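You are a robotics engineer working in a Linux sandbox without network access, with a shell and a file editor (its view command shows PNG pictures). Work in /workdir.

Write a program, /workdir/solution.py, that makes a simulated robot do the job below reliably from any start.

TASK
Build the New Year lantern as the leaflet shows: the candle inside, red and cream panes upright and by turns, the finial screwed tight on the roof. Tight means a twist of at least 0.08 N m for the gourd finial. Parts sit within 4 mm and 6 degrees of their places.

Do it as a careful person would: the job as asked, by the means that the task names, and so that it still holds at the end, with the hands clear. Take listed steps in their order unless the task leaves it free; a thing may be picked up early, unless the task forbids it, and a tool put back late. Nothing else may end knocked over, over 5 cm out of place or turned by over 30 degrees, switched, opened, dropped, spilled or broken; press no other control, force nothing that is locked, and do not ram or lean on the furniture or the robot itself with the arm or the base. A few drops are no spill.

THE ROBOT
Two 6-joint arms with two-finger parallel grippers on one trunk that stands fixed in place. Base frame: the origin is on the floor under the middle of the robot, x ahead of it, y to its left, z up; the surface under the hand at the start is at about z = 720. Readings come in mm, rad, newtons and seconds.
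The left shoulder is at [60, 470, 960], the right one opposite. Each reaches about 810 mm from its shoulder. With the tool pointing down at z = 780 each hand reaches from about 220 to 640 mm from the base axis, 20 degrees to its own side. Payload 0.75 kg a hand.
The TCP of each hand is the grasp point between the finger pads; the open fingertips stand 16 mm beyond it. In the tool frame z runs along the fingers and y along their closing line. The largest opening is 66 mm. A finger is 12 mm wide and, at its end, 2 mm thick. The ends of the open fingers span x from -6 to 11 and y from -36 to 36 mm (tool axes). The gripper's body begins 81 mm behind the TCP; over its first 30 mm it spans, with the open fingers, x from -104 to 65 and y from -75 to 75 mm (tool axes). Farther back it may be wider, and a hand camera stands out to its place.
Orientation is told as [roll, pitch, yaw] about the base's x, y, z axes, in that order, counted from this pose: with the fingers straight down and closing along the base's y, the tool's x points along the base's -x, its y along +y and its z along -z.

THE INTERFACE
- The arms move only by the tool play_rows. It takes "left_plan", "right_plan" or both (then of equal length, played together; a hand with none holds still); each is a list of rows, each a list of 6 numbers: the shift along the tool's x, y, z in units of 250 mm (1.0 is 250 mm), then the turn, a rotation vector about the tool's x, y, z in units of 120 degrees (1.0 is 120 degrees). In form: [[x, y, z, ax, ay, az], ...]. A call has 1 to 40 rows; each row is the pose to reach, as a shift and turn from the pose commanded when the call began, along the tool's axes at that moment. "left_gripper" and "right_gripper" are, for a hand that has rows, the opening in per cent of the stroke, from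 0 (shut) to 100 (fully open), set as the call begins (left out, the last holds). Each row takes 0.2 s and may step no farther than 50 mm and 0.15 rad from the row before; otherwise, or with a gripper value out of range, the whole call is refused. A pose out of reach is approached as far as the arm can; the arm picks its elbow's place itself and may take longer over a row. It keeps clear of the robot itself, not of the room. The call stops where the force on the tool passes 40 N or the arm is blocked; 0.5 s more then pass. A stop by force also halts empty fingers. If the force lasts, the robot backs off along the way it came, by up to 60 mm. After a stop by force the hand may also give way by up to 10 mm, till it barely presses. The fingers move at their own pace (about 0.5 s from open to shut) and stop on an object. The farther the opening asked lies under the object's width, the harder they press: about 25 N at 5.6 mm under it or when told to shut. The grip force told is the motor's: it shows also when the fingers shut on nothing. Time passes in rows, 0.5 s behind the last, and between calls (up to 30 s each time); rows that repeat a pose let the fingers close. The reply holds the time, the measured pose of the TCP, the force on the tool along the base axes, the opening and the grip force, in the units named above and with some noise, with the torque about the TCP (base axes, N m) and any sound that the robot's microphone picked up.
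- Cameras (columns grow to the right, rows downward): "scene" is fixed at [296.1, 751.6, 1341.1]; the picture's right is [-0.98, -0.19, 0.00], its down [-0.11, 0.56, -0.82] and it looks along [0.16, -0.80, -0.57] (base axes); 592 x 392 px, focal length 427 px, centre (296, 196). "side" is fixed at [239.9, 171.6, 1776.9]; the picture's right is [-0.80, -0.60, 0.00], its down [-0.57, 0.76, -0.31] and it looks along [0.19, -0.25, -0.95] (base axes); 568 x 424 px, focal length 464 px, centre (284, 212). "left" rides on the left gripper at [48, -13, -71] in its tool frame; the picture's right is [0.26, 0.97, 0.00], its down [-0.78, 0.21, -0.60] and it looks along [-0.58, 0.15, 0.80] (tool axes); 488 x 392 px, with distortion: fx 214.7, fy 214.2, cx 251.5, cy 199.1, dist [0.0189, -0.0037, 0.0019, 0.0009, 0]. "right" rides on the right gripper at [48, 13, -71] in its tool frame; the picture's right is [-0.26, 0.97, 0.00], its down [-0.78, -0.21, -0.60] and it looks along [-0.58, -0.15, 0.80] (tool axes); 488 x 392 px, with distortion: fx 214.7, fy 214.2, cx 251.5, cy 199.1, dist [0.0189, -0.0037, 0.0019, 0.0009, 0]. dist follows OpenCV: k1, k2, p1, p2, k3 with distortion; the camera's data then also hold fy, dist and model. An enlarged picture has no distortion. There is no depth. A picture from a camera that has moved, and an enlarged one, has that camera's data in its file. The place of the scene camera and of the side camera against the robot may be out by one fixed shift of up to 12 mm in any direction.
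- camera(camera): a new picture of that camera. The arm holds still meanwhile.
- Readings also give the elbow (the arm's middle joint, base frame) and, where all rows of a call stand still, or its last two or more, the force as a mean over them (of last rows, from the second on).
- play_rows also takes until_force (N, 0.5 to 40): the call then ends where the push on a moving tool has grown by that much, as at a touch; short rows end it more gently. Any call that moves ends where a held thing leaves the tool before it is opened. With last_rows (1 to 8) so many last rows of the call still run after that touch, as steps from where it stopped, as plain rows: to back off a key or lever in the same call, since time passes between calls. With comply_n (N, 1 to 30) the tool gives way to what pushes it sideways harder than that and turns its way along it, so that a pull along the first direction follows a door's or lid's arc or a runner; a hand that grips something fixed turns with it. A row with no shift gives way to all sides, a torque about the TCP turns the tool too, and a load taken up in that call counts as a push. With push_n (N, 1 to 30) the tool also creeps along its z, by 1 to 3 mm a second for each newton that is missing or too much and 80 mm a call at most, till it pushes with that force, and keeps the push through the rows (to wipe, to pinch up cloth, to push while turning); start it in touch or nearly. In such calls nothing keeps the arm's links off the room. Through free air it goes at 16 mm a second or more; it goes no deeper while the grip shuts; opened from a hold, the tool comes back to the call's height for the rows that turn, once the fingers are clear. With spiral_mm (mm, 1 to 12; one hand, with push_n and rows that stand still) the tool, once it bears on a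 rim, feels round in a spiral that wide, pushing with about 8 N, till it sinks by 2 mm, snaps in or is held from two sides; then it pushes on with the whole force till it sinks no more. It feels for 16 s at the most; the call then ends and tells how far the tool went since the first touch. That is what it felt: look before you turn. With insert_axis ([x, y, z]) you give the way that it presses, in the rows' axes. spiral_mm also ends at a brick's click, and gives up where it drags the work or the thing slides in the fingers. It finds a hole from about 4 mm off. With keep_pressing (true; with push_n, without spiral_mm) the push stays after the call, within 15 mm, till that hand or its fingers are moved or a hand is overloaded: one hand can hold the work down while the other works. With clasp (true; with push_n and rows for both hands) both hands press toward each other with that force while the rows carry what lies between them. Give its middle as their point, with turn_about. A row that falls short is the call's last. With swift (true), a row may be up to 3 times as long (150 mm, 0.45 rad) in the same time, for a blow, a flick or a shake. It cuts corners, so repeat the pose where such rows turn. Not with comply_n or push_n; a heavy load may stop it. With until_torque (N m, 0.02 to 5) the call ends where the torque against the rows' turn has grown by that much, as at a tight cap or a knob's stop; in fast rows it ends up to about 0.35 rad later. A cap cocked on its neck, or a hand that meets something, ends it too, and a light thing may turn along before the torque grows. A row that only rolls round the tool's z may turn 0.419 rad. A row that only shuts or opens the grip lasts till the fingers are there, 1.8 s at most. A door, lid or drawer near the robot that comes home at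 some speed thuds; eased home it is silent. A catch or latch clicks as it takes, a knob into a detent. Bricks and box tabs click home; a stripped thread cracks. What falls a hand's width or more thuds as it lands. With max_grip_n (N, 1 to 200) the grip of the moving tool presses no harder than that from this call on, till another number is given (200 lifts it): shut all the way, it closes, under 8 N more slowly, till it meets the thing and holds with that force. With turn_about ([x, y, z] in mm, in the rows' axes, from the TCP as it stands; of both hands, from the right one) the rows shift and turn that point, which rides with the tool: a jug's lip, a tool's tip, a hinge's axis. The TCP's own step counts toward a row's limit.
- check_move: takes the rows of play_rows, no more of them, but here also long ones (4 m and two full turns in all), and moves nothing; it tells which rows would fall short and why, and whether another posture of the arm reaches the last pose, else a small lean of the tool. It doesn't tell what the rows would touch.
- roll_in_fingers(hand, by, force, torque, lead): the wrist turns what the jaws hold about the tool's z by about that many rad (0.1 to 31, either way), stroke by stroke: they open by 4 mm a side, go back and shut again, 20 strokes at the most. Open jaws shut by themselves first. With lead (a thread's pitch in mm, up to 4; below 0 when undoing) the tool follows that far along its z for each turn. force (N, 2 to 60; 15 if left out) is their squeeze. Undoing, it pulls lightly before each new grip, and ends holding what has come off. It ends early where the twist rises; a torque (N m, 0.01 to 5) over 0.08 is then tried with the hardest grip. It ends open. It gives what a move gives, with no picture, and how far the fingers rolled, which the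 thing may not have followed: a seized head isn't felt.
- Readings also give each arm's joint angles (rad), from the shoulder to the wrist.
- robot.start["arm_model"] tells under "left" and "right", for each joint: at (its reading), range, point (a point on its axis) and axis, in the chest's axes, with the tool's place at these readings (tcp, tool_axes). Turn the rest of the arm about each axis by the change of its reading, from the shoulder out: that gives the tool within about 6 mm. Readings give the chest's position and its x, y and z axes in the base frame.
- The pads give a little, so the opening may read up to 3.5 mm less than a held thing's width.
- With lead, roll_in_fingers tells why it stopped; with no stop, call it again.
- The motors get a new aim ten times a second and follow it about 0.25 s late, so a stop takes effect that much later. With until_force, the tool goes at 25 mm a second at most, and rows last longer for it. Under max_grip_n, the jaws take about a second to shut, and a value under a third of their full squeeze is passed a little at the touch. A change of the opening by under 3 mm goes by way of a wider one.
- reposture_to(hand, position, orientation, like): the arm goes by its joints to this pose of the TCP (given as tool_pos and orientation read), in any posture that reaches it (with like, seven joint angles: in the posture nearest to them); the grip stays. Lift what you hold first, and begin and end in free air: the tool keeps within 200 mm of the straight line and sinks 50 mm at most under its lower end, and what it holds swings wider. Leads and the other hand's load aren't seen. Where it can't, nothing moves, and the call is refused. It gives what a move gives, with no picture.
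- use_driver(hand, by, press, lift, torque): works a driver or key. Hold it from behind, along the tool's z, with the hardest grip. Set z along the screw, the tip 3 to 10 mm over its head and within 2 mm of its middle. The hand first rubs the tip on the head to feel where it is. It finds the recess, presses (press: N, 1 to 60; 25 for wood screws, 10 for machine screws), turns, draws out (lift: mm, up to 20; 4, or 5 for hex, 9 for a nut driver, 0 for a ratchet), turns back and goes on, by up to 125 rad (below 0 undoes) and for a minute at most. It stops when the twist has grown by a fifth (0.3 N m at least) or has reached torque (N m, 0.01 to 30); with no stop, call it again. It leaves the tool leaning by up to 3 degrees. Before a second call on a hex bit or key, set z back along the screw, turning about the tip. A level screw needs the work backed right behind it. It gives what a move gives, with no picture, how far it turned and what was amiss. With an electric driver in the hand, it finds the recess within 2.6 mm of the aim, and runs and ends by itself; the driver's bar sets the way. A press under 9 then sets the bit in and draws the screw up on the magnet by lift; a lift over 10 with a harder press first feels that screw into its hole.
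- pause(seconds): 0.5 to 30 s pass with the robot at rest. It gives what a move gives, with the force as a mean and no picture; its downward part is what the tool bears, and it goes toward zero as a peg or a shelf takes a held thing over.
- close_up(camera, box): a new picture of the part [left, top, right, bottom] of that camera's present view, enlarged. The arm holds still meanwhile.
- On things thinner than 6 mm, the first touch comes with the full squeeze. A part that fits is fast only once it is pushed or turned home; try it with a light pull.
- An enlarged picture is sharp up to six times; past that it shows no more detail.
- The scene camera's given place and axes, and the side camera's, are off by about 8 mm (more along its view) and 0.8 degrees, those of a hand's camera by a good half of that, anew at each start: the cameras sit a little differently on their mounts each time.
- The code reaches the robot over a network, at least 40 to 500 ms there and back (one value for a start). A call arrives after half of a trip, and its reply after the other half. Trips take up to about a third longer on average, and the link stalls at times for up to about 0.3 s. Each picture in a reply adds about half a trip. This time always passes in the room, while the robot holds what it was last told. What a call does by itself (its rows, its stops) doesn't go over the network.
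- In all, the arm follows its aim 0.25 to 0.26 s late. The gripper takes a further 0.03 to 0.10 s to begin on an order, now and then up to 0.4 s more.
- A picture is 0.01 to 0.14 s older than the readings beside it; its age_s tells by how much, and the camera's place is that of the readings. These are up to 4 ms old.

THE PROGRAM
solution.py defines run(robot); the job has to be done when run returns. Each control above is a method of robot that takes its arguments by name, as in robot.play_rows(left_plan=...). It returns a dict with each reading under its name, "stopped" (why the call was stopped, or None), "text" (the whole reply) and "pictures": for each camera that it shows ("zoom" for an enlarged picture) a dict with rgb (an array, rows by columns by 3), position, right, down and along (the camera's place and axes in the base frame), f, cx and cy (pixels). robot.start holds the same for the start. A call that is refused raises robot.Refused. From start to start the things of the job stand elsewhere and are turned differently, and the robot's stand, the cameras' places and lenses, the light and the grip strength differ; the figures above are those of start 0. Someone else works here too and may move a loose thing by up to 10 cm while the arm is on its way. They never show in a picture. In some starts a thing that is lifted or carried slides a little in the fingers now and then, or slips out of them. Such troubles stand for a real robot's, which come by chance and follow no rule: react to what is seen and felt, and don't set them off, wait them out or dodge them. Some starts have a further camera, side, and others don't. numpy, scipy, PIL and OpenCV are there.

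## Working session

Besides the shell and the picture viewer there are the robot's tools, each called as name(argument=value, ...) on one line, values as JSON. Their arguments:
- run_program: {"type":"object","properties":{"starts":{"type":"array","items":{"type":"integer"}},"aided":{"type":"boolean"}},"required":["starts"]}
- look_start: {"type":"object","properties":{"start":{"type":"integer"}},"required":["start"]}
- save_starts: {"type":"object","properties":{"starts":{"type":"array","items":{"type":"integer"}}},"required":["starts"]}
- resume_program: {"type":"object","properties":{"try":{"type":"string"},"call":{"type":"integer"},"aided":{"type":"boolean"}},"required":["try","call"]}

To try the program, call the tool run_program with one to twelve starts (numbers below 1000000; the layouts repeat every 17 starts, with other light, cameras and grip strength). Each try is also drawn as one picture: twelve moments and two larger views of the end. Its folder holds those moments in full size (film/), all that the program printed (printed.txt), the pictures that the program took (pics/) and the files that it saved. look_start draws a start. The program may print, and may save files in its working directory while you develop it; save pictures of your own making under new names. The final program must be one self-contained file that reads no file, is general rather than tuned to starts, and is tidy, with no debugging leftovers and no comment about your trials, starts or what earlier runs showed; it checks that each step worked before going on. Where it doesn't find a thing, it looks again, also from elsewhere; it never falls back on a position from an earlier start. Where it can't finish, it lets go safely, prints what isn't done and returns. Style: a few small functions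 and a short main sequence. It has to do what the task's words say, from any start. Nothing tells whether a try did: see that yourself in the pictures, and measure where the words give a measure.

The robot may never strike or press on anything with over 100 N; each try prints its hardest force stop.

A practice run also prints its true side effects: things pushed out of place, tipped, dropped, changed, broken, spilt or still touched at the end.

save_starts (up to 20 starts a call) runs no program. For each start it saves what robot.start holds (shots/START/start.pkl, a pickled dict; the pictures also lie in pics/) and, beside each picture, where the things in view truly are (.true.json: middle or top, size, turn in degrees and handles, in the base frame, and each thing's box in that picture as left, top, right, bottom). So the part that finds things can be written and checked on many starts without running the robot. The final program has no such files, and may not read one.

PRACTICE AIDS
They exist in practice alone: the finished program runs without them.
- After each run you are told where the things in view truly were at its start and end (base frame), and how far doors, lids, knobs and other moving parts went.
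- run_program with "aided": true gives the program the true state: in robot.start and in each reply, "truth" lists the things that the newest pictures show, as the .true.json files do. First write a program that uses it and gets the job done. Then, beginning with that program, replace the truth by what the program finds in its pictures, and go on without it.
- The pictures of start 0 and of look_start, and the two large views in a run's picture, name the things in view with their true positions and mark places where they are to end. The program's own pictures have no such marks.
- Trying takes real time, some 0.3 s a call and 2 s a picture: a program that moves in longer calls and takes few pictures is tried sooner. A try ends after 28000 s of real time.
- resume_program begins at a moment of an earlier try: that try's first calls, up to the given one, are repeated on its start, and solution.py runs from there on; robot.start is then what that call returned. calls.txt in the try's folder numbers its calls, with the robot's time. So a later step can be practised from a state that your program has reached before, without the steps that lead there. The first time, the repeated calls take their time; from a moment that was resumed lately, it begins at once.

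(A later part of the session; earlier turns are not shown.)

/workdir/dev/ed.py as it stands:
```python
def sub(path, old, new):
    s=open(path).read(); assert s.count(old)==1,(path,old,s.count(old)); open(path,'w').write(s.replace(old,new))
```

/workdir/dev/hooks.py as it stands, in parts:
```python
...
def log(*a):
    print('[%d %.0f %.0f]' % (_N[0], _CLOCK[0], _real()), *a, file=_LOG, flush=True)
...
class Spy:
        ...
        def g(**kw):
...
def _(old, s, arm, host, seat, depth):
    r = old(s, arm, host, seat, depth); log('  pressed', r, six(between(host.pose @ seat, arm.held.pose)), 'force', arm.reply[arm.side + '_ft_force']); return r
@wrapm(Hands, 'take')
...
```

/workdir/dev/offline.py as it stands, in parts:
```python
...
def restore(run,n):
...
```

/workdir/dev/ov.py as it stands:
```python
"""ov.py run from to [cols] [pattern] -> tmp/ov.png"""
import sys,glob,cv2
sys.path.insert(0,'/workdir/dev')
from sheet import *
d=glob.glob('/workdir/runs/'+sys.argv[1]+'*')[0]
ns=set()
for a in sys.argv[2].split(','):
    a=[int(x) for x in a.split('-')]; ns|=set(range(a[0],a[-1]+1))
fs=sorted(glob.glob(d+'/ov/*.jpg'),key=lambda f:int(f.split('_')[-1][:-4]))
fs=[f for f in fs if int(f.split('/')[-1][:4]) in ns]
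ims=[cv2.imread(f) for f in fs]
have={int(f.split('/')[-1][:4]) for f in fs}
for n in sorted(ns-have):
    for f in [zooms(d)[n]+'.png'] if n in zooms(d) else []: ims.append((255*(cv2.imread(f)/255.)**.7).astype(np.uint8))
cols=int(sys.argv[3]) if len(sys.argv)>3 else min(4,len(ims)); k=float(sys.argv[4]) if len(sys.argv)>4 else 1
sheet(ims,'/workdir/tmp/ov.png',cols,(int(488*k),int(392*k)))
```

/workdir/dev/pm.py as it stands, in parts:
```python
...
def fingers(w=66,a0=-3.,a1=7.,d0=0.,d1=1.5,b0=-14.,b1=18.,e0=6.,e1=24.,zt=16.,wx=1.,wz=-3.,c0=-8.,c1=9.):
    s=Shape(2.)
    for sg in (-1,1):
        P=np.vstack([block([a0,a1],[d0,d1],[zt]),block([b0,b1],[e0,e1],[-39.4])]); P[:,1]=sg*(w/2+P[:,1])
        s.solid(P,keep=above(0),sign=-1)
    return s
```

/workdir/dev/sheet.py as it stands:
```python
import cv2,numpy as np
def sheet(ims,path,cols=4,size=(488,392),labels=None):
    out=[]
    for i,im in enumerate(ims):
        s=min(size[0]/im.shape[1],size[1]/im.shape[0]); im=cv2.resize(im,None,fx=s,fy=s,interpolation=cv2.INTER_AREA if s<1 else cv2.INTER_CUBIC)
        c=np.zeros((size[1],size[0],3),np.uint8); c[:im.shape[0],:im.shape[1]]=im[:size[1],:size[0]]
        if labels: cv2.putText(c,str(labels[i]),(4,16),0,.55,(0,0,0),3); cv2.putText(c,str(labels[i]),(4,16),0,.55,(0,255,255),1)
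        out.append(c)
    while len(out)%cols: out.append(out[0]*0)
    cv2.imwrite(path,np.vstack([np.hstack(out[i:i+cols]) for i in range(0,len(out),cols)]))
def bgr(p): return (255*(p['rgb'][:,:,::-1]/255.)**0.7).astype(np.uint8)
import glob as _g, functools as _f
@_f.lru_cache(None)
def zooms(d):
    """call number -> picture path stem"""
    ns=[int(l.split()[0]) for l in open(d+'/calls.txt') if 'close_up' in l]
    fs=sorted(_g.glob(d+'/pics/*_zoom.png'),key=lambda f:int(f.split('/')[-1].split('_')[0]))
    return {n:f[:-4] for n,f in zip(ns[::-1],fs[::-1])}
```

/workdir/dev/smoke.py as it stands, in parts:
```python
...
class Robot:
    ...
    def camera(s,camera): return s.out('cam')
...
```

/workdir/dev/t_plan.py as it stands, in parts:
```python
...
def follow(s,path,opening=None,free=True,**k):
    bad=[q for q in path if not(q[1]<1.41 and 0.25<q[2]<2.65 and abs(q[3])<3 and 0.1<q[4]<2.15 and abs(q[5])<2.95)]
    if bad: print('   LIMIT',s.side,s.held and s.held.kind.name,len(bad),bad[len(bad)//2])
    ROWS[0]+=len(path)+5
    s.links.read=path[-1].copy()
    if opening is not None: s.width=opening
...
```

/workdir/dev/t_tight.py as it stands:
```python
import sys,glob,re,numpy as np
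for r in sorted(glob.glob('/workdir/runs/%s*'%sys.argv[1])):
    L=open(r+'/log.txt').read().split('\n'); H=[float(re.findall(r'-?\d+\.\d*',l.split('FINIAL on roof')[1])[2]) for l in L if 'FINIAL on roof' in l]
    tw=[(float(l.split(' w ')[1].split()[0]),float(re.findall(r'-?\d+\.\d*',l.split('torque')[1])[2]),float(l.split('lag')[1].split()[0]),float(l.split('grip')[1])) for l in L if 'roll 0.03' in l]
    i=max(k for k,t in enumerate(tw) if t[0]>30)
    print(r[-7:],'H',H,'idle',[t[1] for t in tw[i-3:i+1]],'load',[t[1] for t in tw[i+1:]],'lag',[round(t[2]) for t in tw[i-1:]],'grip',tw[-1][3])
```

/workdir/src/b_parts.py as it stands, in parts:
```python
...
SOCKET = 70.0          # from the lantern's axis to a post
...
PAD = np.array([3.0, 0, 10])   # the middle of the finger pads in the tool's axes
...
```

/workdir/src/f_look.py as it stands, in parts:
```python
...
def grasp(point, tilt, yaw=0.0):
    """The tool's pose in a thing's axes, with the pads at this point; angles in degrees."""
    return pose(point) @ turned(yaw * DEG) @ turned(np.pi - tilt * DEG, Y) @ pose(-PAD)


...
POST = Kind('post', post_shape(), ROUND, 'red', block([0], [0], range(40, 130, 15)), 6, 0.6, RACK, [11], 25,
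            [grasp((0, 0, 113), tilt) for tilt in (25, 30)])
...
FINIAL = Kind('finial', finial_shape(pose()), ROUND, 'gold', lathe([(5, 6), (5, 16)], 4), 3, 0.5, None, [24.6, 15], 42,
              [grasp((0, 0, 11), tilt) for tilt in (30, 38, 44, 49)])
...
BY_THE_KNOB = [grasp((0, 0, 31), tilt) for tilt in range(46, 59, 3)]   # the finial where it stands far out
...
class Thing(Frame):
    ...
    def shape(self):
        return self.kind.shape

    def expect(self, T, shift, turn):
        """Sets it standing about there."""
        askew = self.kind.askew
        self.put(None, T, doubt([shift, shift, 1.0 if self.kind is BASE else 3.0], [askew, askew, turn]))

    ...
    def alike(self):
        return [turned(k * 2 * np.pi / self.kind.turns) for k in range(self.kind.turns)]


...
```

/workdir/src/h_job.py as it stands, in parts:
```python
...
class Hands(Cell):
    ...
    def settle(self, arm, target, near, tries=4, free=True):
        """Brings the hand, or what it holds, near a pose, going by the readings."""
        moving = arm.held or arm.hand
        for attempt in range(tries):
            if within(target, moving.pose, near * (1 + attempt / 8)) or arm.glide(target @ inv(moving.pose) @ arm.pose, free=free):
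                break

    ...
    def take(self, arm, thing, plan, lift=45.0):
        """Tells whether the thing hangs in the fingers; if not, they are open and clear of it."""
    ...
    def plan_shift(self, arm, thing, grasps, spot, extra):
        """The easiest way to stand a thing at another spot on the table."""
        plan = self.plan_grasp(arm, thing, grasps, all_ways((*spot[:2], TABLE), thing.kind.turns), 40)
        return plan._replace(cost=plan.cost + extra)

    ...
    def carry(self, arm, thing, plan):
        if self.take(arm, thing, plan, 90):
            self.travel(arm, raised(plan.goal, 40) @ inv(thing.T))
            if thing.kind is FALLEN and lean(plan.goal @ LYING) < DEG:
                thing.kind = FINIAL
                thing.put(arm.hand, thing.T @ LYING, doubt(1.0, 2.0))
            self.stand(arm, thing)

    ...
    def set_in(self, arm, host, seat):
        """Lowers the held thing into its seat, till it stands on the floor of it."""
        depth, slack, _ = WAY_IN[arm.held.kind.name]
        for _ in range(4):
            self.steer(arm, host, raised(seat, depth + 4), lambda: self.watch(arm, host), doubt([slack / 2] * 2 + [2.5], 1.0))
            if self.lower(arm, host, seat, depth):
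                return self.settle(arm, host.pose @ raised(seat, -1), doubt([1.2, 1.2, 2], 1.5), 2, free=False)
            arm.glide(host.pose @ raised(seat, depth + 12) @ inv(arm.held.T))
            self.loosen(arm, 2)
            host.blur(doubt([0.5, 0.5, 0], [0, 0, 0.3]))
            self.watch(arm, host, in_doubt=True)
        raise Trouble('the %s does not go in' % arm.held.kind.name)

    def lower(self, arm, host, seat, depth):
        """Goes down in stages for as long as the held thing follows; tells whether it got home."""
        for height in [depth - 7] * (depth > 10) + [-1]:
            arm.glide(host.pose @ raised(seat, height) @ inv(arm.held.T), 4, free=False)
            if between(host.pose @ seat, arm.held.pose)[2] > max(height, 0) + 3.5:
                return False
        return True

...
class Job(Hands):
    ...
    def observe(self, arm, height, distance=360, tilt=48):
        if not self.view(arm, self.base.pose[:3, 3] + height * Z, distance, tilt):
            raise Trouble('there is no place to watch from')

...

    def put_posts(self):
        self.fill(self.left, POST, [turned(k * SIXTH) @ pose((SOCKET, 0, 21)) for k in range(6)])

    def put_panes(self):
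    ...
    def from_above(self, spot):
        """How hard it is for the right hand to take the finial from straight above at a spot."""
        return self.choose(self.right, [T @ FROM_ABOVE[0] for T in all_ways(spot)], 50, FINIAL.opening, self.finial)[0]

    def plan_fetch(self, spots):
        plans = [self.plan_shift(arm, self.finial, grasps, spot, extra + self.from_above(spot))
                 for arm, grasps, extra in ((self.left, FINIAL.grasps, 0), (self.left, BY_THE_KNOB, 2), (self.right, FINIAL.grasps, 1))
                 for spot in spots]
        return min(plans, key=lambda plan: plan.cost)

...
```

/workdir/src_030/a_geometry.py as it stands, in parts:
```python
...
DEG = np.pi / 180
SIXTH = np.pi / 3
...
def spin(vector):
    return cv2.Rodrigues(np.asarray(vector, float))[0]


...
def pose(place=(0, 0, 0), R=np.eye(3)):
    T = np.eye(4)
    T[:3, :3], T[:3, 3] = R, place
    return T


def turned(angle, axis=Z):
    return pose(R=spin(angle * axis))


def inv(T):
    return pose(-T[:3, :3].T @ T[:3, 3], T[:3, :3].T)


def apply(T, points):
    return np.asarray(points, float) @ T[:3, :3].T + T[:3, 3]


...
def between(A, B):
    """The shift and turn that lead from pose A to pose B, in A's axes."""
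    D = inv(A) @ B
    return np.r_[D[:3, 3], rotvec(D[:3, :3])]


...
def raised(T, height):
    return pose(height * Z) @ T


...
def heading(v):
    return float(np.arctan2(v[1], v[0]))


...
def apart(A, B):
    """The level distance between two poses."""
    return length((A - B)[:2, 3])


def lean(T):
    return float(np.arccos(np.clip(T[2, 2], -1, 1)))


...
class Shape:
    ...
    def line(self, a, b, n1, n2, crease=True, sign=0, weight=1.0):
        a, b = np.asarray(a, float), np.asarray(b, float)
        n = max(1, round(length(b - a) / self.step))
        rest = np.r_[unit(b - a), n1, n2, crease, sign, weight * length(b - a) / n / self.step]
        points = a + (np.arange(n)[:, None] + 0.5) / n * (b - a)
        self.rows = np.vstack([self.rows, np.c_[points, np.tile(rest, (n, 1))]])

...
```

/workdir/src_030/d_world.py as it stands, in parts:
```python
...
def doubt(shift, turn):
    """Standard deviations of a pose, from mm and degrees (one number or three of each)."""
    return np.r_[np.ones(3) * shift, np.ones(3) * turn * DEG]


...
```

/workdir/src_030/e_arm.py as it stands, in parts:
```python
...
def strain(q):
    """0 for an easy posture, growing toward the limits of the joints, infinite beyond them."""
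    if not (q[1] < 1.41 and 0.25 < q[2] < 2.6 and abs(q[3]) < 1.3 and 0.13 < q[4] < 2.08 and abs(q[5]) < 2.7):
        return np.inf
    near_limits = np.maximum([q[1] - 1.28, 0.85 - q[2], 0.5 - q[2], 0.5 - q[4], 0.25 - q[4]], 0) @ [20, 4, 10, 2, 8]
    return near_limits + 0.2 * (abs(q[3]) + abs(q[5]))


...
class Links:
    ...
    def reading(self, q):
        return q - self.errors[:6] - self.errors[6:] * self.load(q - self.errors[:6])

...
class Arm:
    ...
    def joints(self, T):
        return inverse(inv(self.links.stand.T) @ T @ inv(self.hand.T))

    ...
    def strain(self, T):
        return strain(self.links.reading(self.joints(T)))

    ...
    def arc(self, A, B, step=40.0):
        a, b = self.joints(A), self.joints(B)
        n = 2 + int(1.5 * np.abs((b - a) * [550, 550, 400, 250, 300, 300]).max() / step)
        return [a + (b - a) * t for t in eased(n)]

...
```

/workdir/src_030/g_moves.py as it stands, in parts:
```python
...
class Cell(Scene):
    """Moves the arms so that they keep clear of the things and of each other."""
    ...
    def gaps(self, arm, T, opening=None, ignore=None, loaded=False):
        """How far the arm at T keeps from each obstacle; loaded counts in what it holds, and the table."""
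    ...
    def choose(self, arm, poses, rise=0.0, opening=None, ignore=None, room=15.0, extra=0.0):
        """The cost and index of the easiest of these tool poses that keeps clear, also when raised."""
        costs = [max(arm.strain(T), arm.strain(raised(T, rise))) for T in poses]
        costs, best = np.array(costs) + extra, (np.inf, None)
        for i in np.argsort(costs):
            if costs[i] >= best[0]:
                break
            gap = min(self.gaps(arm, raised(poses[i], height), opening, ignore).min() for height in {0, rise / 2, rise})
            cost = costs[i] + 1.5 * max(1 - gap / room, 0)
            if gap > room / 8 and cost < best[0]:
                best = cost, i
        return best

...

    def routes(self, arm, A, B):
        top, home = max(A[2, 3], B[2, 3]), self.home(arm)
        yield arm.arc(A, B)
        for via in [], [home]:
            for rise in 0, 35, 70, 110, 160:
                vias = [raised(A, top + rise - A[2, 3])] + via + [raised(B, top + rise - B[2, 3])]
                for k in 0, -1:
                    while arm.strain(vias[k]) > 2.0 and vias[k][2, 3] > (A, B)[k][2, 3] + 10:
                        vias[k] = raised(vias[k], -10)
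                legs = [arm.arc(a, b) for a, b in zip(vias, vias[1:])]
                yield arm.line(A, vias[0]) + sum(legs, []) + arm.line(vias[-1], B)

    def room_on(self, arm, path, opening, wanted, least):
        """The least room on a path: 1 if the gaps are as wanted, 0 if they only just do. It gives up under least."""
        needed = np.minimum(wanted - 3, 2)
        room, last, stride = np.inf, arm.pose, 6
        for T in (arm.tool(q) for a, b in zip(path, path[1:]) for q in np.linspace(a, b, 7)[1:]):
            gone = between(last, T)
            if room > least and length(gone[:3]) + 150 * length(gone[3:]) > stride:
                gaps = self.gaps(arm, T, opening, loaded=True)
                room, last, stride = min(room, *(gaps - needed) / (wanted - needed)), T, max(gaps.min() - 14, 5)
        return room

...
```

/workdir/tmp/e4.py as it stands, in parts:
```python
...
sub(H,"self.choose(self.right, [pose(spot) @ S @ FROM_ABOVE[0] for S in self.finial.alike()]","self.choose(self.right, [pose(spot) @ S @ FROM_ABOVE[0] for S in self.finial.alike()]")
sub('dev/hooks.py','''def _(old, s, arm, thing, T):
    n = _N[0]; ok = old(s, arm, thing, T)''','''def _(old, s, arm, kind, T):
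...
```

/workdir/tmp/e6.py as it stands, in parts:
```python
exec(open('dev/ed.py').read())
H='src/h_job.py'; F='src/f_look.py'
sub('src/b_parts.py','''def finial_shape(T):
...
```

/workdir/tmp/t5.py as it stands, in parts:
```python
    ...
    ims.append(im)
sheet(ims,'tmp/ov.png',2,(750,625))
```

```bash
cd /workdir; kill -- -$(cat /tmp/bash_jobs.1000/6f837bea6168/pid); sed -i 's/s.links.read=path\[-1\].copy()/s.links.read=s.links.reading(path[-1])/' dev/t_plan.py; cat > tmp/dbg.py <<'E'
exec(open('/workdir/dev/offline.py').read())
s=restore('032_start50',518); arm=s.right; f=s.finial
spots=[s.base.pose[:3, 3] + spin(a * DEG * Z) @ (r * X) for r in (168, 183) for a in (-14, -7, 0, 7)]
t=time.time(); print([round(s.from_above(p),1) for p in spots], time.time()-t)
plan=s.plan_shift(arm,f,FINIAL.grasps,spots[4],0); print(plan.cost, time.time()-t)
names=[t.kind.name for t in s.things if t is not f]+['hand','limb','trunk']
G=f.pose@plan.grasp; print(G, arm.joints(G))
for h in range(0,260,25):
    T=raised(G,h); g=s.gaps(arm,T,66,f); print(h,names[g.argmin()],g.min().round(1),s.gaps(arm,T,42,f).min().round(1),arm.strain(T))
for a,gr in (s.left,FINIAL.grasps),(s.left,BY_THE_KNOB):
    t=time.time(); p=s.plan_shift(a,f,gr,spots[3],0); print(p.cost,time.time()-t)
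    for G in gr:
        ways=[f.pose@S@G for S in f.alike()]; print(s.choose(a,ways,50,42,f))
E
python3 tmp/dbg.py
```

```text
[np.float64(0.9), np.float64(0.9), np.float64(1.2), np.float64(2.0), np.float64(0.3), np.float64(0.5), np.float64(1.0), np.float64(3.5)] 3.245328903198242
3.0006310946964208 4.136838436126709
[[  0.56  -0.71  -0.44 405.36]
 [ -0.56  -0.71   0.44 -44.74]
 [ -0.62   0.    -0.79 743.75]
 [  0.     0.     0.     1.  ]] [ 0.66  1.25  0.85  0.7   1.23 -2.  ]
0 post 2.1 3.8 0.5339670560152485
25 post 2.4 4.4 0.527335295206504
50 post 2.3 4.7 0.5201316813183359
75 crown -7.2 1.4 0.512487365644484
100 roof -4.9 1.3 0.5045069452851727
125 roof -0.7 4.1 0.4982592989710621
150 roof 1.5 4.1 0.6067201277008465
175 roof 13.1 18.3 0.7574194213842678
200 hand 25.0 25.0 0.9560993367472321
225 hand 25.0 25.0 1.2124789766007178
250 hand 25.0 25.0 1.5444877621713617
3.327565332459762 0.8330838680267334
(inf, None)
(np.float64(1.577772764238986), np.int64(17))
(np.float64(1.6252982625195838), np.int64(17))
(np.float64(1.4926250095838132), np.int64(17))
2.88936472790627 0.5945520401000977
(np.float64(1.5494749887700927), np.int64(17))
(np.float64(1.493407188512331), np.int64(17))
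(np.float64(1.4034668947318947), np.int64(17))
(np.float64(1.4020958363640414), np.int64(17))
(np.float64(3.596905070337914), np.int64(16))
```

```bash
cd /workdir; ls runs/032_start50/film; grep -n "STEP\|finial16" runs/032_start50/log.txt | grep -v "thing\|measure\|steer" | cut -c1-140 | head -30; python3 - <<'E'
import cv2,glob,numpy as np
fs=sorted(glob.glob('runs/032_start50/film/*.png'))
ims=[]
for f in fs[4:]:
    im=cv2.imread(f); h,w=im.shape[:2]; c=cv2.resize(im[int(h*.25):int(h*.75),int(w*.3):int(w*.8)],None,fx=1.3,fy=1.3); cv2.putText(c,f.split('/')[-1],(3,15),0,.5,(0,255,255),1); ims.append(c)
cv2.imwrite('tmp/ov.png',np.vstack([np.hstack(ims[:4]),np.hstack(ims[4:8])]))
E
```

```text
00_0s.png
01_39s.png
02_76s.png
03_104s.png
04_158s.png
05_233s.png
06_323s.png
07_453s.png
08_625s.png
09_738s.png
10_864s.png
11_993s.png
1:[0 0 0] STEP get_ready
70:[44 76 102]    MISSING finial16
71:[44 76 102] STEP draw_base_near
92:[58 104 142] STEP put_candle
141:[82 148 207] STEP fetch_finial
149:[87 164 228] TAKE finial16 at [674.1  257.62 724.18] cost 1.50
168:[102 210 291] STEP put_posts
467:[257 461 700] STEP put_panes
843:[450 811 1348] STEP put_crown
888:[472 857 1435] STEP put_roof
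930:[492 900 1514] STEP put_finial
934:[495 916 1533] TAKE finial16 at [458.24 -55.15 721.17] cost 2.11
939:[498 925 1544] FIND AGAIN finial16 [458.24 -55.15 721.17]
975:[518 962 1624] TAKE finial16 at [402.65 -42.05 723.03] cost 4.31
1059:[518 962 1628] STEP put_finial
1062:[519 993 1687] TAKE finial16 at [402.65 -42.05 723.03] cost 4.31
1146:[519 993 1690] STEP withdraw
```

View /workdir/tmp/ov.png

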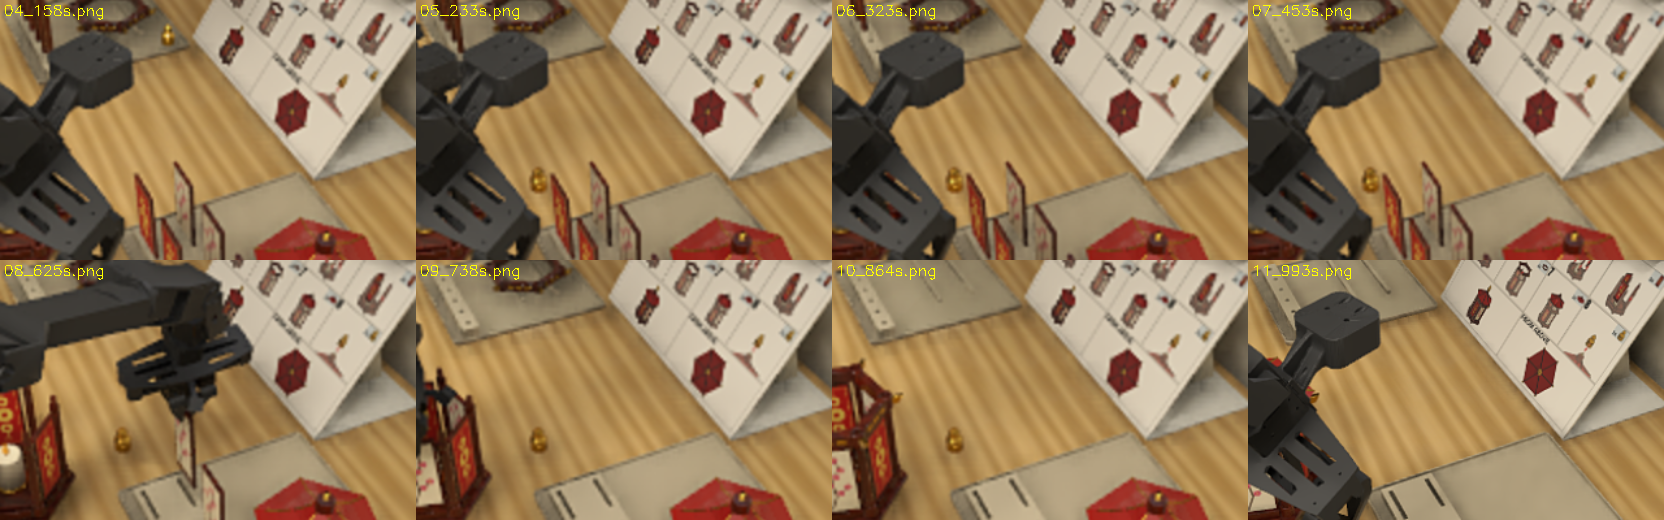

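```bash
cd /workdir; cat > tmp/dbg.py <<'E'
exec(open('/workdir/dev/offline.py').read())
s=restore('032_start50',518); f=s.finial; c=s.base.pose[:3,3]
for r in eval(sys.argv[1]):
  for a in (-35,-15,0,15,35):
    p=c+spin(a*DEG*Z)@(r*X); f.expect(pose((*p[:2],721)),1,1); out=[]
    for arm in s.arms:
        best=[]
        for G in [grasp((0,0,z),t) for z in (11,31) for t in (20,30,38,44,49,55,62) if z>20 or t<50]:
            for S in f.alike():
                T=f.pose@S@G; st=max(arm.strain(T),arm.strain(raised(T,50)))
                if st<4:
                    g=s.gaps(arm,T,42,f).min()
                    if g>1: g=min(g,s.gaps(arm,raised(T,50),42,f).min()); best.append((round(g,1),round(st,1),round(180-lean(G)/DEG),round(apply(G,PAD)[2]),round(heading(T[:,2])/DEG)))
        best.sort(reverse=True); out.append([tuple(float(v) for v in b) for b in best[:1]+[b for b in best if b[3]==11][:1]])
    print(r,a,'L',out[0],'R',out[1],flush=True)
E
(python3 tmp/dbg.py '(102,122)' > tmp/n1.txt 2>&1 &  python3 tmp/dbg.py '(112,132)' > tmp/n2.txt 2>&1; wait); cat tmp/n1.txt tmp/n2.txt
```

```text
102 -35 L [] R [(19.0, 0.7, 62.0, 31.0, 135.0), (7.2, 0.6, 49.0, 11.0, 135.0)]
102 -15 L [] R [(11.5, 2.1, 55.0, 31.0, 150.0), (5.7, 1.6, 49.0, 11.0, 150.0)]
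102 0 L [(-0.9, 0.6, 55.0, 31.0, -105.0)] R [(6.0, 1.4, 62.0, 31.0, 135.0), (2.2, 3.6, 49.0, 11.0, 150.0)]
102 15 L [(7.2, 3.5, 62.0, 31.0, -120.0), (5.3, 3.0, 49.0, 11.0, -120.0)] R [(6.6, 2.2, 62.0, 31.0, 135.0), (3.1, 3.9, 44.0, 11.0, 150.0)]
102 35 L [(7.4, 0.6, 55.0, 31.0, -120.0), (1.9, 0.6, 49.0, 11.0, -120.0)] R [(1.7, 2.8, 62.0, 31.0, 135.0)]
122 -35 L [] R [(25.0, 2.0, 62.0, 31.0, 150.0), (13.0, 0.6, 49.0, 11.0, 135.0)]
122 -15 L [] R [(25.0, 3.9, 55.0, 31.0, 150.0), (12.9, 3.2, 49.0, 11.0, 150.0)]
122 0 L [(5.5, 2.7, 49.0, 11.0, -105.0), (5.5, 2.7, 49.0, 11.0, -105.0)] R [(20.1, 2.9, 62.0, 31.0, 135.0), (5.6, 1.1, 49.0, 11.0, 135.0)]
122 15 L [(17.3, 4.0, 55.0, 31.0, -120.0), (6.2, 0.6, 49.0, 11.0, -105.0)] R [(9.6, 2.8, 55.0, 31.0, 135.0), (6.0, 2.6, 49.0, 11.0, 135.0)]
122 35 L [(19.3, 1.2, 62.0, 31.0, -120.0), (7.4, 0.6, 49.0, 11.0, -120.0)] R [(1.5, 3.8, 55.0, 31.0, 135.0), (1.5, 3.7, 49.0, 11.0, 135.0)]
112 -35 L [] R [(25.0, 0.7, 62.0, 31.0, 135.0), (10.6, 0.6, 49.0, 11.0, 135.0)]
112 -15 L [] R [(20.6, 3.0, 55.0, 31.0, 150.0), (7.9, 2.3, 49.0, 11.0, 150.0)]
112 0 L [(4.5, 1.9, 49.0, 11.0, -105.0), (4.5, 1.9, 49.0, 11.0, -105.0)] R [(12.8, 2.0, 62.0, 31.0, 135.0), (5.2, 0.6, 49.0, 11.0, 135.0)]
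112 15 L [(10.2, 3.2, 55.0, 31.0, -120.0), (5.3, 3.7, 49.0, 11.0, -120.0)] R [(7.6, 3.3, 62.0, 31.0, 135.0), (5.5, 1.5, 49.0, 11.0, 135.0)]
112 35 L [(14.6, 0.6, 55.0, 31.0, -120.0), (5.2, 0.7, 49.0, 11.0, -105.0)] R [(-1.3, 2.5, 49.0, 11.0, 135.0), (-1.3, 2.5, 49.0, 11.0, 135.0)]
132 -35 L [] R [(25.0, 3.4, 49.0, 11.0, 165.0), (25.0, 3.4, 49.0, 11.0, 165.0)]
132 -15 L [] R [(25.0, 3.0, 49.0, 31.0, 150.0), (12.9, 0.6, 49.0, 11.0, 135.0)]
132 0 L [(8.0, 3.6, 49.0, 11.0, -105.0), (8.0, 3.6, 49.0, 11.0, -105.0)] R [(25.0, 2.3, 55.0, 31.0, 135.0), (7.8, 2.0, 49.0, 11.0, 135.0)]
132 15 L [(17.9, 0.6, 55.0, 31.0, -105.0), (9.7, 0.8, 49.0, 11.0, -105.0)] R [(12.9, 0.9, 62.0, 31.0, 120.0), (9.5, 3.8, 49.0, 11.0, 135.0)]
132 35 L [(25.0, 1.4, 62.0, 31.0, -120.0), (24.2, 0.7, 49.0, 11.0, -120.0)] R [(3.1, 3.3, 38.0, 11.0, 135.0), (3.1, 3.3, 38.0, 11.0, 135.0)]
```

```bash
cd /workdir; cp -r src src_032; head -20 src/a_geometry.py; python3 - <<'E'
exec(open('dev/ed.py').read())
sub('src/g_moves.py','''            cost = costs[i] + 1.5 * max(1 - gap / room, 0)
''','''            cramp = max(1 - gap / room, 0)
            cost = costs[i] + 1.5 * cramp + 4 * cramp ** 4
''')
sub('src/g_moves.py','''    def routes(self, arm, A, B):
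        top, home = max(A[2, 3], B[2, 3]), self.home(arm)
        yield arm.arc(A, B)
        for via in [], [home]:
''','''    def detours(self, arm, A, B):
        """Routes that rise from A and come down to B."""
        top = max(A[2, 3], B[2, 3])
        for via in [], [self.home(arm)]:
''')
sub('src/g_moves.py','''    def room_on(self''','''    def routes(self, arm, A, B):
        """The direct route, the detours, and those that leave and arrive along the fingers."""
        yield arm.arc(A, B)
        yield from self.detours(arm, A, B)
        a, b = (min((T @ pose(-back * Z) for back in (80, 60, 40, 20, 0)), key=lambda T: max(arm.strain(T), 6)) for T in (A, B))
        for path in self.detours(arm, a, b):
            yield arm.line(A, a) + path + arm.line(b, B)

    def room_on(self''')
sub('src/h_job.py','''        if self.take(arm, thing, plan, 90):
''','''        if self.take(arm, thing, plan, 45 if apart(thing.pose, self.base.pose) < 150 else 90):
''')
sub('src/h_job.py','''        plans = [self.plan_shift(arm, self.finial, grasps, spot, extra + self.from_above(spot))
                 for arm, grasps, extra in ((self.left, FINIAL.grasps, 0), (self.left, BY_THE_KNOB, 2), (self.right, FINIAL.grasps, 1))
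                 for spot in spots]
''','''        plans = [self.plan_shift(arm, self.finial, grasps, spot, extra + (arm is self.right) + ease)
                 for spot, ease in zip(spots, map(self.from_above, spots))
                 for arm in self.arms for grasps, extra in ((FINIAL.grasps, 0), (BY_THE_KNOB, 2))]
''')
sub('src/h_job.py','''            if between(host.pose @ seat, arm.held.pose)[2] > max(height, 0) + 3.5:
''','''            if between(host.pose @ seat, arm.held.pose)[2] > (height + 3.5 if height > 0 else depth / 2):
''')
sub('src/h_job.py','''    def put_posts(self):
''','''    def put_posts(self):
        self.observe(self.right, 60, 380)
''')
E
(timeout 550 python3 dev/t_near.py '[(r,a) for r in (116,105) for a in (16,-30,0,30)]' > tmp/n1.txt 2>&1 & timeout 550 python3 dev/t_near.py '[(155,30),(126,10),(126,-10),(126,30),(200,25),(230,0),(230,-25),(260,10)]' > tmp/n2.txt 2>&1; wait); cat tmp/n1.txt tmp/n2.txt | cut -c1-200
```

```text
"""Builds the New Year lantern: candle, posts, red panes, cream panes, crown, roof, finial.

Every part has a wire model that is fitted to enlarged pictures. One Kalman filter holds the
places of the parts together with the errors of the arms and cameras, so each picture both
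finds a part and calibrates the hand that looks at it. Lengths are in mm, angles in rad.
"""
from collections import namedtuple
from functools import cached_property, lru_cache

import cv2
import numpy as np
from scipy.spatial import ConvexHull
from scipy.spatial.transform import Rotation

TABLE = 720.0
DEG = np.pi / 180
SIXTH = np.pi / 3
X, Y, Z = np.eye(3)


116 16 [403. -42.] ok ['r t38 z11 c6.1', 'r t0 z10 c0.5'] cpu 36
116 -30 [ 392. -132.] ok ['r t49 z11 c4.9', 'r t0 z10 c0.5'] cpu 25
116 0 [407. -74.] ok ['r t44 z11 c6.3', 'r t0 z10 c0.5'] cpu 33
116 30 [392. -16.] ok ['l t46 z31 c7.2', 'r t0 z10 c1.2'] cpu 35
105 16 [392. -45.] ok ['r t44 z11 c7.1', 'r t0 z10 c0.5'] cpu 36
105 -30 [ 382. -126.] ok ['r t49 z11 c5.7', 'r t0 z10 c0.5'] cpu 34
105 0 [396. -74.] ok ['r t49 z11 c7.8', 'r t0 z10 c0.5'] cpu 34
105 30 [382. -21.] ok ['l t49 z11 c8.0', 'r t0 z10 c1.2'] cpu 36
155 30 [426.   4.] ok ['l t44 z11 c5.4', 'r t0 z10 c1.2'] cpu 34
126 10 [415. -52.] ok ['r t30 z11 c4.5', 'r t0 z10 c0.5'] cpu 36
126 -10 [415. -96.] ok ['r t49 z11 c5.5', 'r t0 z10 c0.5'] cpu 32
126 30 [400. -11.] ok ['l t46 z31 c6.6', 'r t0 z10 c1.2'] cpu 32
200 25 [473.  11.] ok ['r t30 z11 c3.7', 'r t0 z10 c0.5'] cpu 22
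230 0 [521. -74.] ok ['r t30 z11 c2.3', 'r t0 z10 c0.5'] cpu 17
230 -25 [ 500. -171.] ok ['r t0 z10 c0.2'] cpu 1
260 10 [547. -29.] ok ['r t30 z11 c2.1', 'r t0 z10 c0.5'] cpu 17
```

```bash
cd /workdir; sed -n '/FIT cream pane12/,/FITTED True cream pane12/p' runs/030_start44/log.txt | grep -v "base0 score" | sed -n '1,3p;12,48p' | cut -c1-175; python3 dev/ov.py 030_start44 423,424,428,429 4 0.7
```

```text
[408 713 1629] FIT cream pane12
[408 713 1629] TAKE cream pane12 at [ 490.11 -271.21  726.26] cost 0.75
[408 713 1630]   plan r tilt 0 z 106 q [ 0.46  0.73  1.35 -0.04  1.03 -1.07] goal [237.4  -98.08 739.56] [ 1.13  0.57  1.58 -0.01  1.   -0.96]
[415 726 1647]     measure r cream pane12 score 0.61 amount 258 f 459 moved [-0.3  0.7 -0. ] [0.5 0.1 0.1] sd [0.8 4.4 1.6] [2.3 0.4 0.7]
[415 726 1647]   lifted cream pane12 True pad in thing [  0.16   0.2  106.07] lean 2.7
[416 734 1656]   travel r [ 236.  -95. 1012.] err [-1.   0.3 -0.2] [ 0.2 -0.1 -0. ] q [ 1.17  0.4   1.28 -0.06  1.41 -1.05] cpu 0.3
[417 734 1658]     measure r cream pane12 score 0.65 amount 258 f 449 moved [ 0.4 -0.6  0.8] [-0.1 -0.3 -0.4] sd [1.  5.9 2.3] [3.  0.5 0.9]
[418 734 1660]     measure l cream pane12 score 0.75 amount 579 f 376 moved [ 0.1 -0.2 -2.6] [-0.2  0.2  0.1] sd [0.5 1.1 1.4] [0.3 0.2 0.4]
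[420 740 1670]     measure r cream pane12 score 0.51 amount 240 f 503 moved [-0.2  0.1  0. ] [ 0.1 -0.  -0. ] sd [0.3 0.5 0.7] [0.2 0.2 0.3]
[421 740 1671]     measure l cream pane12 score 0.73 amount 165 f 579 moved [ 0.1 -0.1 -0.1] [ 0.   0.1 -0.1] sd [0.4 1.  0.9] [0.2 0.2 0.2]
[421 740 1671]    steer r base0 True before [0.6 0.3 6.7] [ 0.   0.  -0.2] after [0.4 1.  6.7] [ 0.2  0.1 -0.2]
[422 742 1674]      move r 3 by [  2.   9.  12.  -5. -20.  -0.] miss [-1.8 -2.3  0.3  0.2 -0.3  1.9]
[423 742 1676]     measure r cream pane12 score 0.51 amount 238 f 503 moved [-0.1 -0.   0. ] [ 0. -0. -0.] sd [0.2 0.4 0.6] [0.2 0.1 0.2]
[424 742 1677]     measure l cream pane12 score 0.71 amount 140 f 590 moved [ 0.  -0.1 -0.1] [-0.  0. -0.] sd [0.3 1.  0.9] [0.2 0.2 0.2]
[424 742 1677]    steer r base0 True before [ 0.7 -0.3  0.9] [ 0.1 -0.1 -0.2] after [ 0.7 -0.2  0.8] [ 0.1 -0.1 -0.2]
[424 742 1677]   steered True
[425 745 1681]      move r 6 by [  2.  20.  13.  -1. -31.  -1.] miss [-1.4  0.3 -1.6  1.3  0.6 -2.8]
[426 748 1686]      move r 6 by [  1.  20.  15.  -1. -35.   3.] miss [ -2.1 -16.   -6.8  -5.5   6.8   2.9]
[426 748 1686]   pressed False [5.1 0.6 7.4] [ 0.3 -0.9 -0.1] force [3.2, 7.2, 11.2]
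[427 750 1692]      move r 5 by [  2. -35. -31.   6.  82.  -4.] miss [-1.7  0.8  6.3  3.1 -2.5 -2.8]
[428 750 1694]     measure l cream pane12 score 0.74 amount 158 f 565 moved [-0.1  0.7  0.3] [ 0.7  0.1 -0.4] sd [1.1 6.1 2.2] [3.  0.5 0.8]
[429 750 1696]     measure r cream pane12 score 0.57 amount 242 f 475 moved [-0.5 -0.8 -1.5] [-0.1 -0.1 -0. ] sd [0.8 3.7 1.3] [1.9 0.4 0.5]
[430 750 1698]     measure r cream pane12 score 0.57 amount 241 f 512 moved [ 0.   0.3 -0.4] [ 0.1 -0.1  0.1] sd [0.3 0.5 0.8] [0.3 0.2 0.3]
[431 750 1700]     measure l cream pane12 score 0.71 amount 149 f 583 moved [0.1 0.  0.2] [0.  0.1 0. ] sd [0.4 1.1 0.9] [0.2 0.2 0.2]
[431 750 1700]    steer r base0 True before [-2.4 -1.6  4.9] [ 0.7  0.3 -0.4] after [-2.3 -1.3  4.8] [ 0.8  0.3 -0.3]
[432 753 1702]      move r 2 by [ 10.  18. -10. -16.  -5.  12.] miss [-3.1 -1.8  4.3  3.5 -2.3 -6.8]
[433 753 1704]     measure r cream pane12 score 0.61 amount 240 f 512 moved [ 0.1  0.2 -0.3] [ 0.  -0.1  0. ] sd [0.2 0.4 0.7] [0.2 0.1 0.2]
[434 753 1706]     measure l cream pane12 score 0.67 amount 121 f 593 moved [ 0.1 -0.  -0.1] [ 0.  0. -0.] sd [0.3 1.  0.9] [0.2 0.2 0.2]
[434 753 1706]    steer r base0 True before [-0.6 -0.8 -0.4] [0.1 0.1 0.1] after [-0.6 -0.6 -0.6] [0.2 0.1 0.2]
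[434 753 1706]   steered True
[435 756 1711]      move r 5 by [  3.  19.   8.  -5. -28.   9.] miss [ 1.1 -1.   2.1 -2.1 -3.1  0.7]
[436 758 1716]      move r 6 by [ -1.  21.  11.   2. -31.   0.] miss [ -3.8 -15.6  -3.8   0.    7.    0.2]
[436 758 1716]   pressed False [3.4 0.4 6.5] [ 0.4 -0.6 -0.2] force [-1.2, -7.1, 5.2]
[437 760 1720]      move r 5 by [  4. -35. -34.   1.  81.  -2.] miss [ 1.4  3.6 -4.   0.6  2.2 -0.8]
[438 760 1722]     measure l cream pane12 score 0.75 amount 152 f 562 moved [-0.1 -1.5 -1. ] [-0.8  0.1 -0.2] sd [1.1 6.1 2.2] [3.  0.5 0.8]
[439 760 1723]     measure r cream pane12 score 0.62 amount 245 f 480 moved [-0.2  1.  -0. ] [0.4 0.1 0.2] sd [0.9 3.8 1.4] [1.9 0.4 0.5]
[440 760 1725]     measure r cream pane12 score 0.61 amount 245 f 512 moved [0.1 0.1 0. ] [ 0. -0.  0.] sd [0.3 0.5 0.9] [0.3 0.2 0.3]
[441 760 1727]     measure l cream pane12 score 0.74 amount 149 f 580 moved [ 0.1 -0.  -0.2] [-0.  0.  0.] sd [0.4 1.  1. ] [0.2 0.2 0.2]
[441 760 1727]    steer r base0 True before [-0.2  0.1  6.5] [-0.5  0.2  0. ] after [-0.2  0.2  6.3] [-0.4  0.2  0.1]
[442 763 1730]      move r 2 by [ -4.   3.  20.   4. -30.  -4.] miss [ 2.2  1.6 -6.1  0.8  4.7  1.5]
```

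View /workdir/tmp/ov.png

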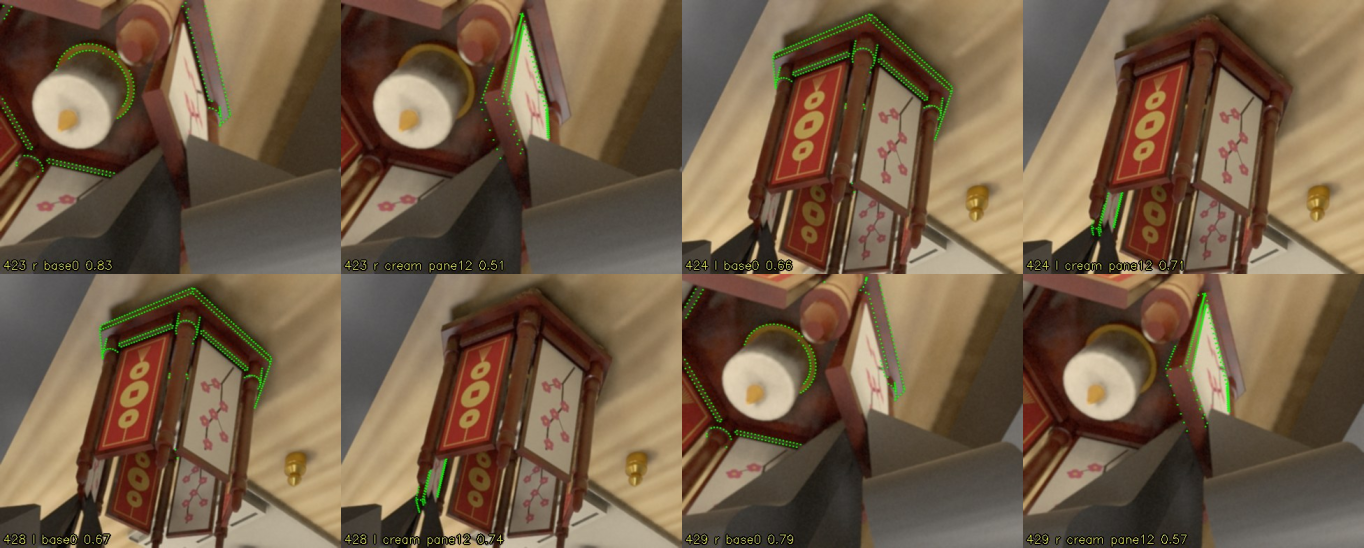

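```bash
cd /workdir; python3 - <<'E'
exec(open('dev/ed.py').read())
sub('src/h_job.py','''        """Lowers the held thing into its seat, till it stands on the floor of it."""''','''        """Lowers the held thing well into its seat, and eases the push."""''')
sub('src/h_job.py','''            if self.lower(arm, host, seat, depth):
                return self.settle(arm, host.pose @ raised(seat, -1), doubt([1.2, 1.2, 2], 1.5), 2, free=False)
''','''            short = self.lower(arm, host, seat, depth)
            if short < depth / 2:
                return self.settle(arm, host.pose @ raised(seat, short - 2), doubt([1.2, 1.2, 2.5], 1.5), 2, free=False)
''')
sub('src/h_job.py','''follows; tells whether it got home."""''','''follows; gives how far over its seat it ends."""''')
sub('src/h_job.py','''            if between(host.pose @ seat, arm.held.pose)[2] > (height + 3.5 if height > 0 else depth / 2):
                return False
        return True
''','''            short = between(host.pose @ seat, arm.held.pose)[2]
            if short > height + 3.5:
                break
        return short
''')
sub('dev/hooks.py',"log('  pressed', r, six","log('  pressed', r < depth / 2, six")
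E
cat > tmp/dbg.py <<'E'
exec(open('/workdir/dev/offline.py').read())
for run,n in ('032_start47',291),('032_start57',179):
  s=restore(run,n); arm=s.right
  for h,d,t in (40,360,48),(60,380,48),(80,380,40),(70,400,48),(80,400,56):
    Cell.travel=lambda s,arm,B,*a: setattr(arm.links,'read',arm.links.reading(arm.joints(B)))
    s.left.links.read=s.left.links.reading(s.left.joints(s.home(s.left))); s.left.held=None
    s.observe(arm,h,d,t); out=[]
    for k in range(6):
        seat=s.base.pose@turned(k*SIXTH)@pose((SOCKET,0,21+21))
        pts=apply(inv(arm.camera.pose)@seat,np.array([[0,0,0.],[0,0,144]])); uv=[251,199]+216*pts[:,:2]/pts[:,2:]
        _,i=s.choose(s.left,[seat@S@G for S in s.things[2].alike() for G in POST.grasps[:1]],10,25,s.things[2])
        T=[seat@S@G for S in s.things[2].alike() for G in POST.grasps[:1]][i or 0]
        out.append('%s %.0f'%(uv.round().astype(int).ravel(), s.gaps(s.left,T,25)[-3:-1].min()))
    print(h,d,t,arm.pose[:3,3].round(),arm.camera.pose[:3,3].round(),'lean %.0f'%(180-lean(arm.pose)/DEG),out)
E
python3 tmp/dbg.py
```

```text
40 360 48 [ 188. -231.  971.] [ 139. -294. 1000.] lean 36 ['[296  99 318 185] 25', '[280  65 306 167] 25', '[225  69 240 174] 25', '[205 107 213 198] 25', '[230 130 241 207] 25', '[269 126 284 202] 25']
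60 380 48 [ 180. -243. 1004.] [ 130. -307. 1034.] lean 36 ['[291  90 311 167] 25', '[276  57 298 147] 25', '[225  60 239 153] 25', '[206  97 214 178] 25', '[230 120 239 191] 25', '[266 116 280 186] 25']
80 380 40 [ 172. -257. 1009.] [ 122. -321. 1034.] lean 40 ['[288  79 307 157] 25', '[273  46 295 138] 25', '[223  50 239 145] 25', '[204  86 215 168] 25', '[228 109 239 179] 25', '[264 105 278 174] 25']
70 400 48 [ 171. -256. 1028.] [ 122. -319. 1057.] lean 36 ['[288  86 306 158] 25', '[273  54 293 137] 25', '[226  57 238 143] 25', '[208  92 216 168] 25', '[230 115 239 181] 25', '[265 112 278 177] 25']
80 400 56 [ 156. -283. 1005.] [ 104. -349. 1023.] lean 44 ['[286  78 304 155] 25', '[272  50 293 141] 25', '[225  54 241 148] 25', '[206  87 219 167] 25', '[228 106 240 175] 25', '[263 102 277 170] 25']
40 360 48 [ 194. -232.  969.] [ 137. -295. 1001.] lean 36 ['[296  99 318 185] 25', '[280  65 305 167] 25', '[225  69 239 174] 25', '[205 107 213 198] 25', '[230 130 241 207] 25', '[269 126 285 202] 25']
60 380 48 [ 186. -244. 1002.] [ 128. -307. 1034.] lean 36 ['[291  89 311 167] 25', '[276  56 297 147] 25', '[225  60 238 153] 25', '[206  97 214 178] 25', '[230 120 240 191] 25', '[267 116 281 186] 25']
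80 380 40 [ 178. -257. 1008.] [ 120. -321. 1034.] lean 40 ['[289  78 308 156] 25', '[273  46 295 138] 25', '[223  50 238 145] 25', '[205  86 215 168] 25', '[228 109 239 179] 25', '[264 105 278 174] 25']
70 400 48 [ 177. -256. 1026.] [ 120. -319. 1057.] lean 36 ['[288  85 306 158] 25', '[273  54 293 137] 25', '[226  57 238 143] 25', '[208  92 216 168] 25', '[230 115 240 181] 25', '[265 112 278 177] 25']
80 400 56 [ 162. -283. 1004.] [ 103. -349. 1024.] lean 44 ['[287  78 304 155] 25', '[272  50 292 141] 25', '[225  54 241 148] 25', '[206  87 219 167] 25', '[229 106 240 175] 25', '[263 102 277 170] 25']
```

```bash
cd /workdir; sed -i 's/self.observe(self.right, 60, 380)/self.observe(self.right, 40)/' src/h_job.py; for d in runs/030_start* runs/032_start*; do f=$d/log.txt; echo ${d#runs/} calls $(tail -1 $f | cut -d' ' -f1) steerF $(grep -c "steered False" $f) pressF $(grep -c "pressed False" $f) fitF $(grep -c "FITTED False" $f) leftF $(grep -c "left False" $f) liftF $(grep -c "lifted .* False" $f) fail $(grep -c FAILED $f) stop $(grep -c STOPPED $f) strokes $(grep -c "FINIAL on roof" $f) insp4 $(grep -c "inspect 4" $f); done; grep -h "text:" runs/032_*/log.txt | sed 's/^[^ ]* [^ ]* [^ ]* //' | sed 's/[-0-9.]\+/N/g' | sort | uniq -c | sort -rn | head
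```

```text
030_start34 calls [618 steerF 0 pressF 2 fitF 0 leftF 0 liftF 0 fail 0 stop 1 strokes 8 insp4 0
030_start35 calls [622 steerF 0 pressF 1 fitF 0 leftF 0 liftF 0 fail 0 stop 1 strokes 9 insp4 0
030_start36 calls [632 steerF 0 pressF 3 fitF 0 leftF 0 liftF 0 fail 0 stop 1 strokes 9 insp4 0
030_start37 calls [590 steerF 0 pressF 0 fitF 0 leftF 0 liftF 0 fail 0 stop 1 strokes 9 insp4 0
030_start38 calls [602 steerF 0 pressF 0 fitF 0 leftF 0 liftF 0 fail 0 stop 1 strokes 9 insp4 0
030_start39 calls [600 steerF 0 pressF 2 fitF 0 leftF 0 liftF 0 fail 0 stop 2 strokes 8 insp4 0
030_start40 calls [579 steerF 0 pressF 0 fitF 0 leftF 0 liftF 0 fail 0 stop 1 strokes 8 insp4 0
030_start41 calls [613 steerF 0 pressF 0 fitF 0 leftF 0 liftF 0 fail 0 stop 1 strokes 9 insp4 0
030_start42 calls [599 steerF 0 pressF 0 fitF 0 leftF 0 liftF 0 fail 0 stop 1 strokes 8 insp4 0
030_start43 calls [641 steerF 0 pressF 4 fitF 0 leftF 0 liftF 0 fail 0 stop 1 strokes 9 insp4 0
030_start44 calls [719 steerF 0 pressF 3 fitF 0 leftF 0 liftF 0 fail 0 stop 2 strokes 9 insp4 0
030_start45 calls [594 steerF 0 pressF 0 fitF 0 leftF 0 liftF 0 fail 0 stop 1 strokes 9 insp4 0
032_start46 calls [673 steerF 0 pressF 1 fitF 0 leftF 0 liftF 0 fail 0 stop 1 strokes 9 insp4 0
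032_start47 calls [343 steerF 0 pressF 10 fitF 0 leftF 0 liftF 0 fail 2 stop 0 strokes 0 insp4 0
032_start48 calls [805 steerF 0 pressF 2 fitF 0 leftF 0 liftF 0 fail 0 stop 2 strokes 10 insp4 0
032_start49 calls [672 steerF 0 pressF 0 fitF 0 leftF 0 liftF 0 fail 0 stop 1 strokes 9 insp4 0
032_start50 calls [519 steerF 0 pressF 1 fitF 0 leftF 0 liftF 0 fail 2 stop 0 strokes 0 insp4 0
032_start51 calls [678 steerF 0 pressF 0 fitF 0 leftF 0 liftF 0 fail 0 stop 1 strokes 9 insp4 0
032_start52 calls [670 steerF 0 pressF 0 fitF 0 leftF 0 liftF 0 fail 0 stop 1 strokes 9 insp4 0
032_start53 calls [642 steerF 0 pressF 0 fitF 0 leftF 0 liftF 0 fail 0 stop 3 strokes 8 insp4 0
032_start54 calls [626 steerF 0 pressF 0 fitF 0 leftF 0 liftF 0 fail 0 stop 1 strokes 8 insp4 0
032_start55 calls [667 steerF 0 pressF 0 fitF 0 leftF 0 liftF 0 fail 0 stop 1 strokes 9 insp4 0
032_start56 calls [672 steerF 0 pressF 0 fitF 0 leftF 0 liftF 0 fail 0 stop 1 strokes 9 insp4 0
032_start57 calls [254 steerF 0 pressF 5 fitF 0 leftF 0 liftF 0 fail 2 stop 0 strokes 0 insp4 0
     10    text: stopped in row N (right hand): the torque grew by the amount asked; the commanded pose is now the measured one
      1    text: stopped in row N (right hand): the held thing left the tool; the commanded pose is now the measured one
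      1    text: stopped in row N (left hand): the held thing left the tool; the commanded pose is now the measured one
```

```bash
cd /workdir; python3 dev/t_tight.py 032 2>&1 | cut -c1-220 | tail -40; grep -h "STEP" runs/032_start48/log.txt
```

```text
start46 H [75.83, 74.84, 74.02, 73.22, 72.46, 71.6, 70.73, 69.91, 69.94] idle [0.05, 0.03, 0.03, -0.01] load [0.15, 0.17, 0.19] lag [6, 0, 10, 14, 15] grip 21.9
Traceback (most recent call last):
  File "/workdir/dev/t_tight.py", line 5, in <module>
    i=max(k for k,t in enumerate(tw) if t[0]>30)
ValueError: max() iterable argument is empty
[0 0 0] STEP get_ready
[50 95 141] STEP draw_base_near
[64 126 181] STEP put_candle
[92 183 259] STEP fetch_finial
[119 274 376] STEP put_posts
[265 557 802] STEP put_panes
[500 1041 1671] STEP put_crown
[521 1094 1761] STEP put_roof
[539 1138 1826] STEP put_finial
[802 1608 2935] STEP withdraw
```

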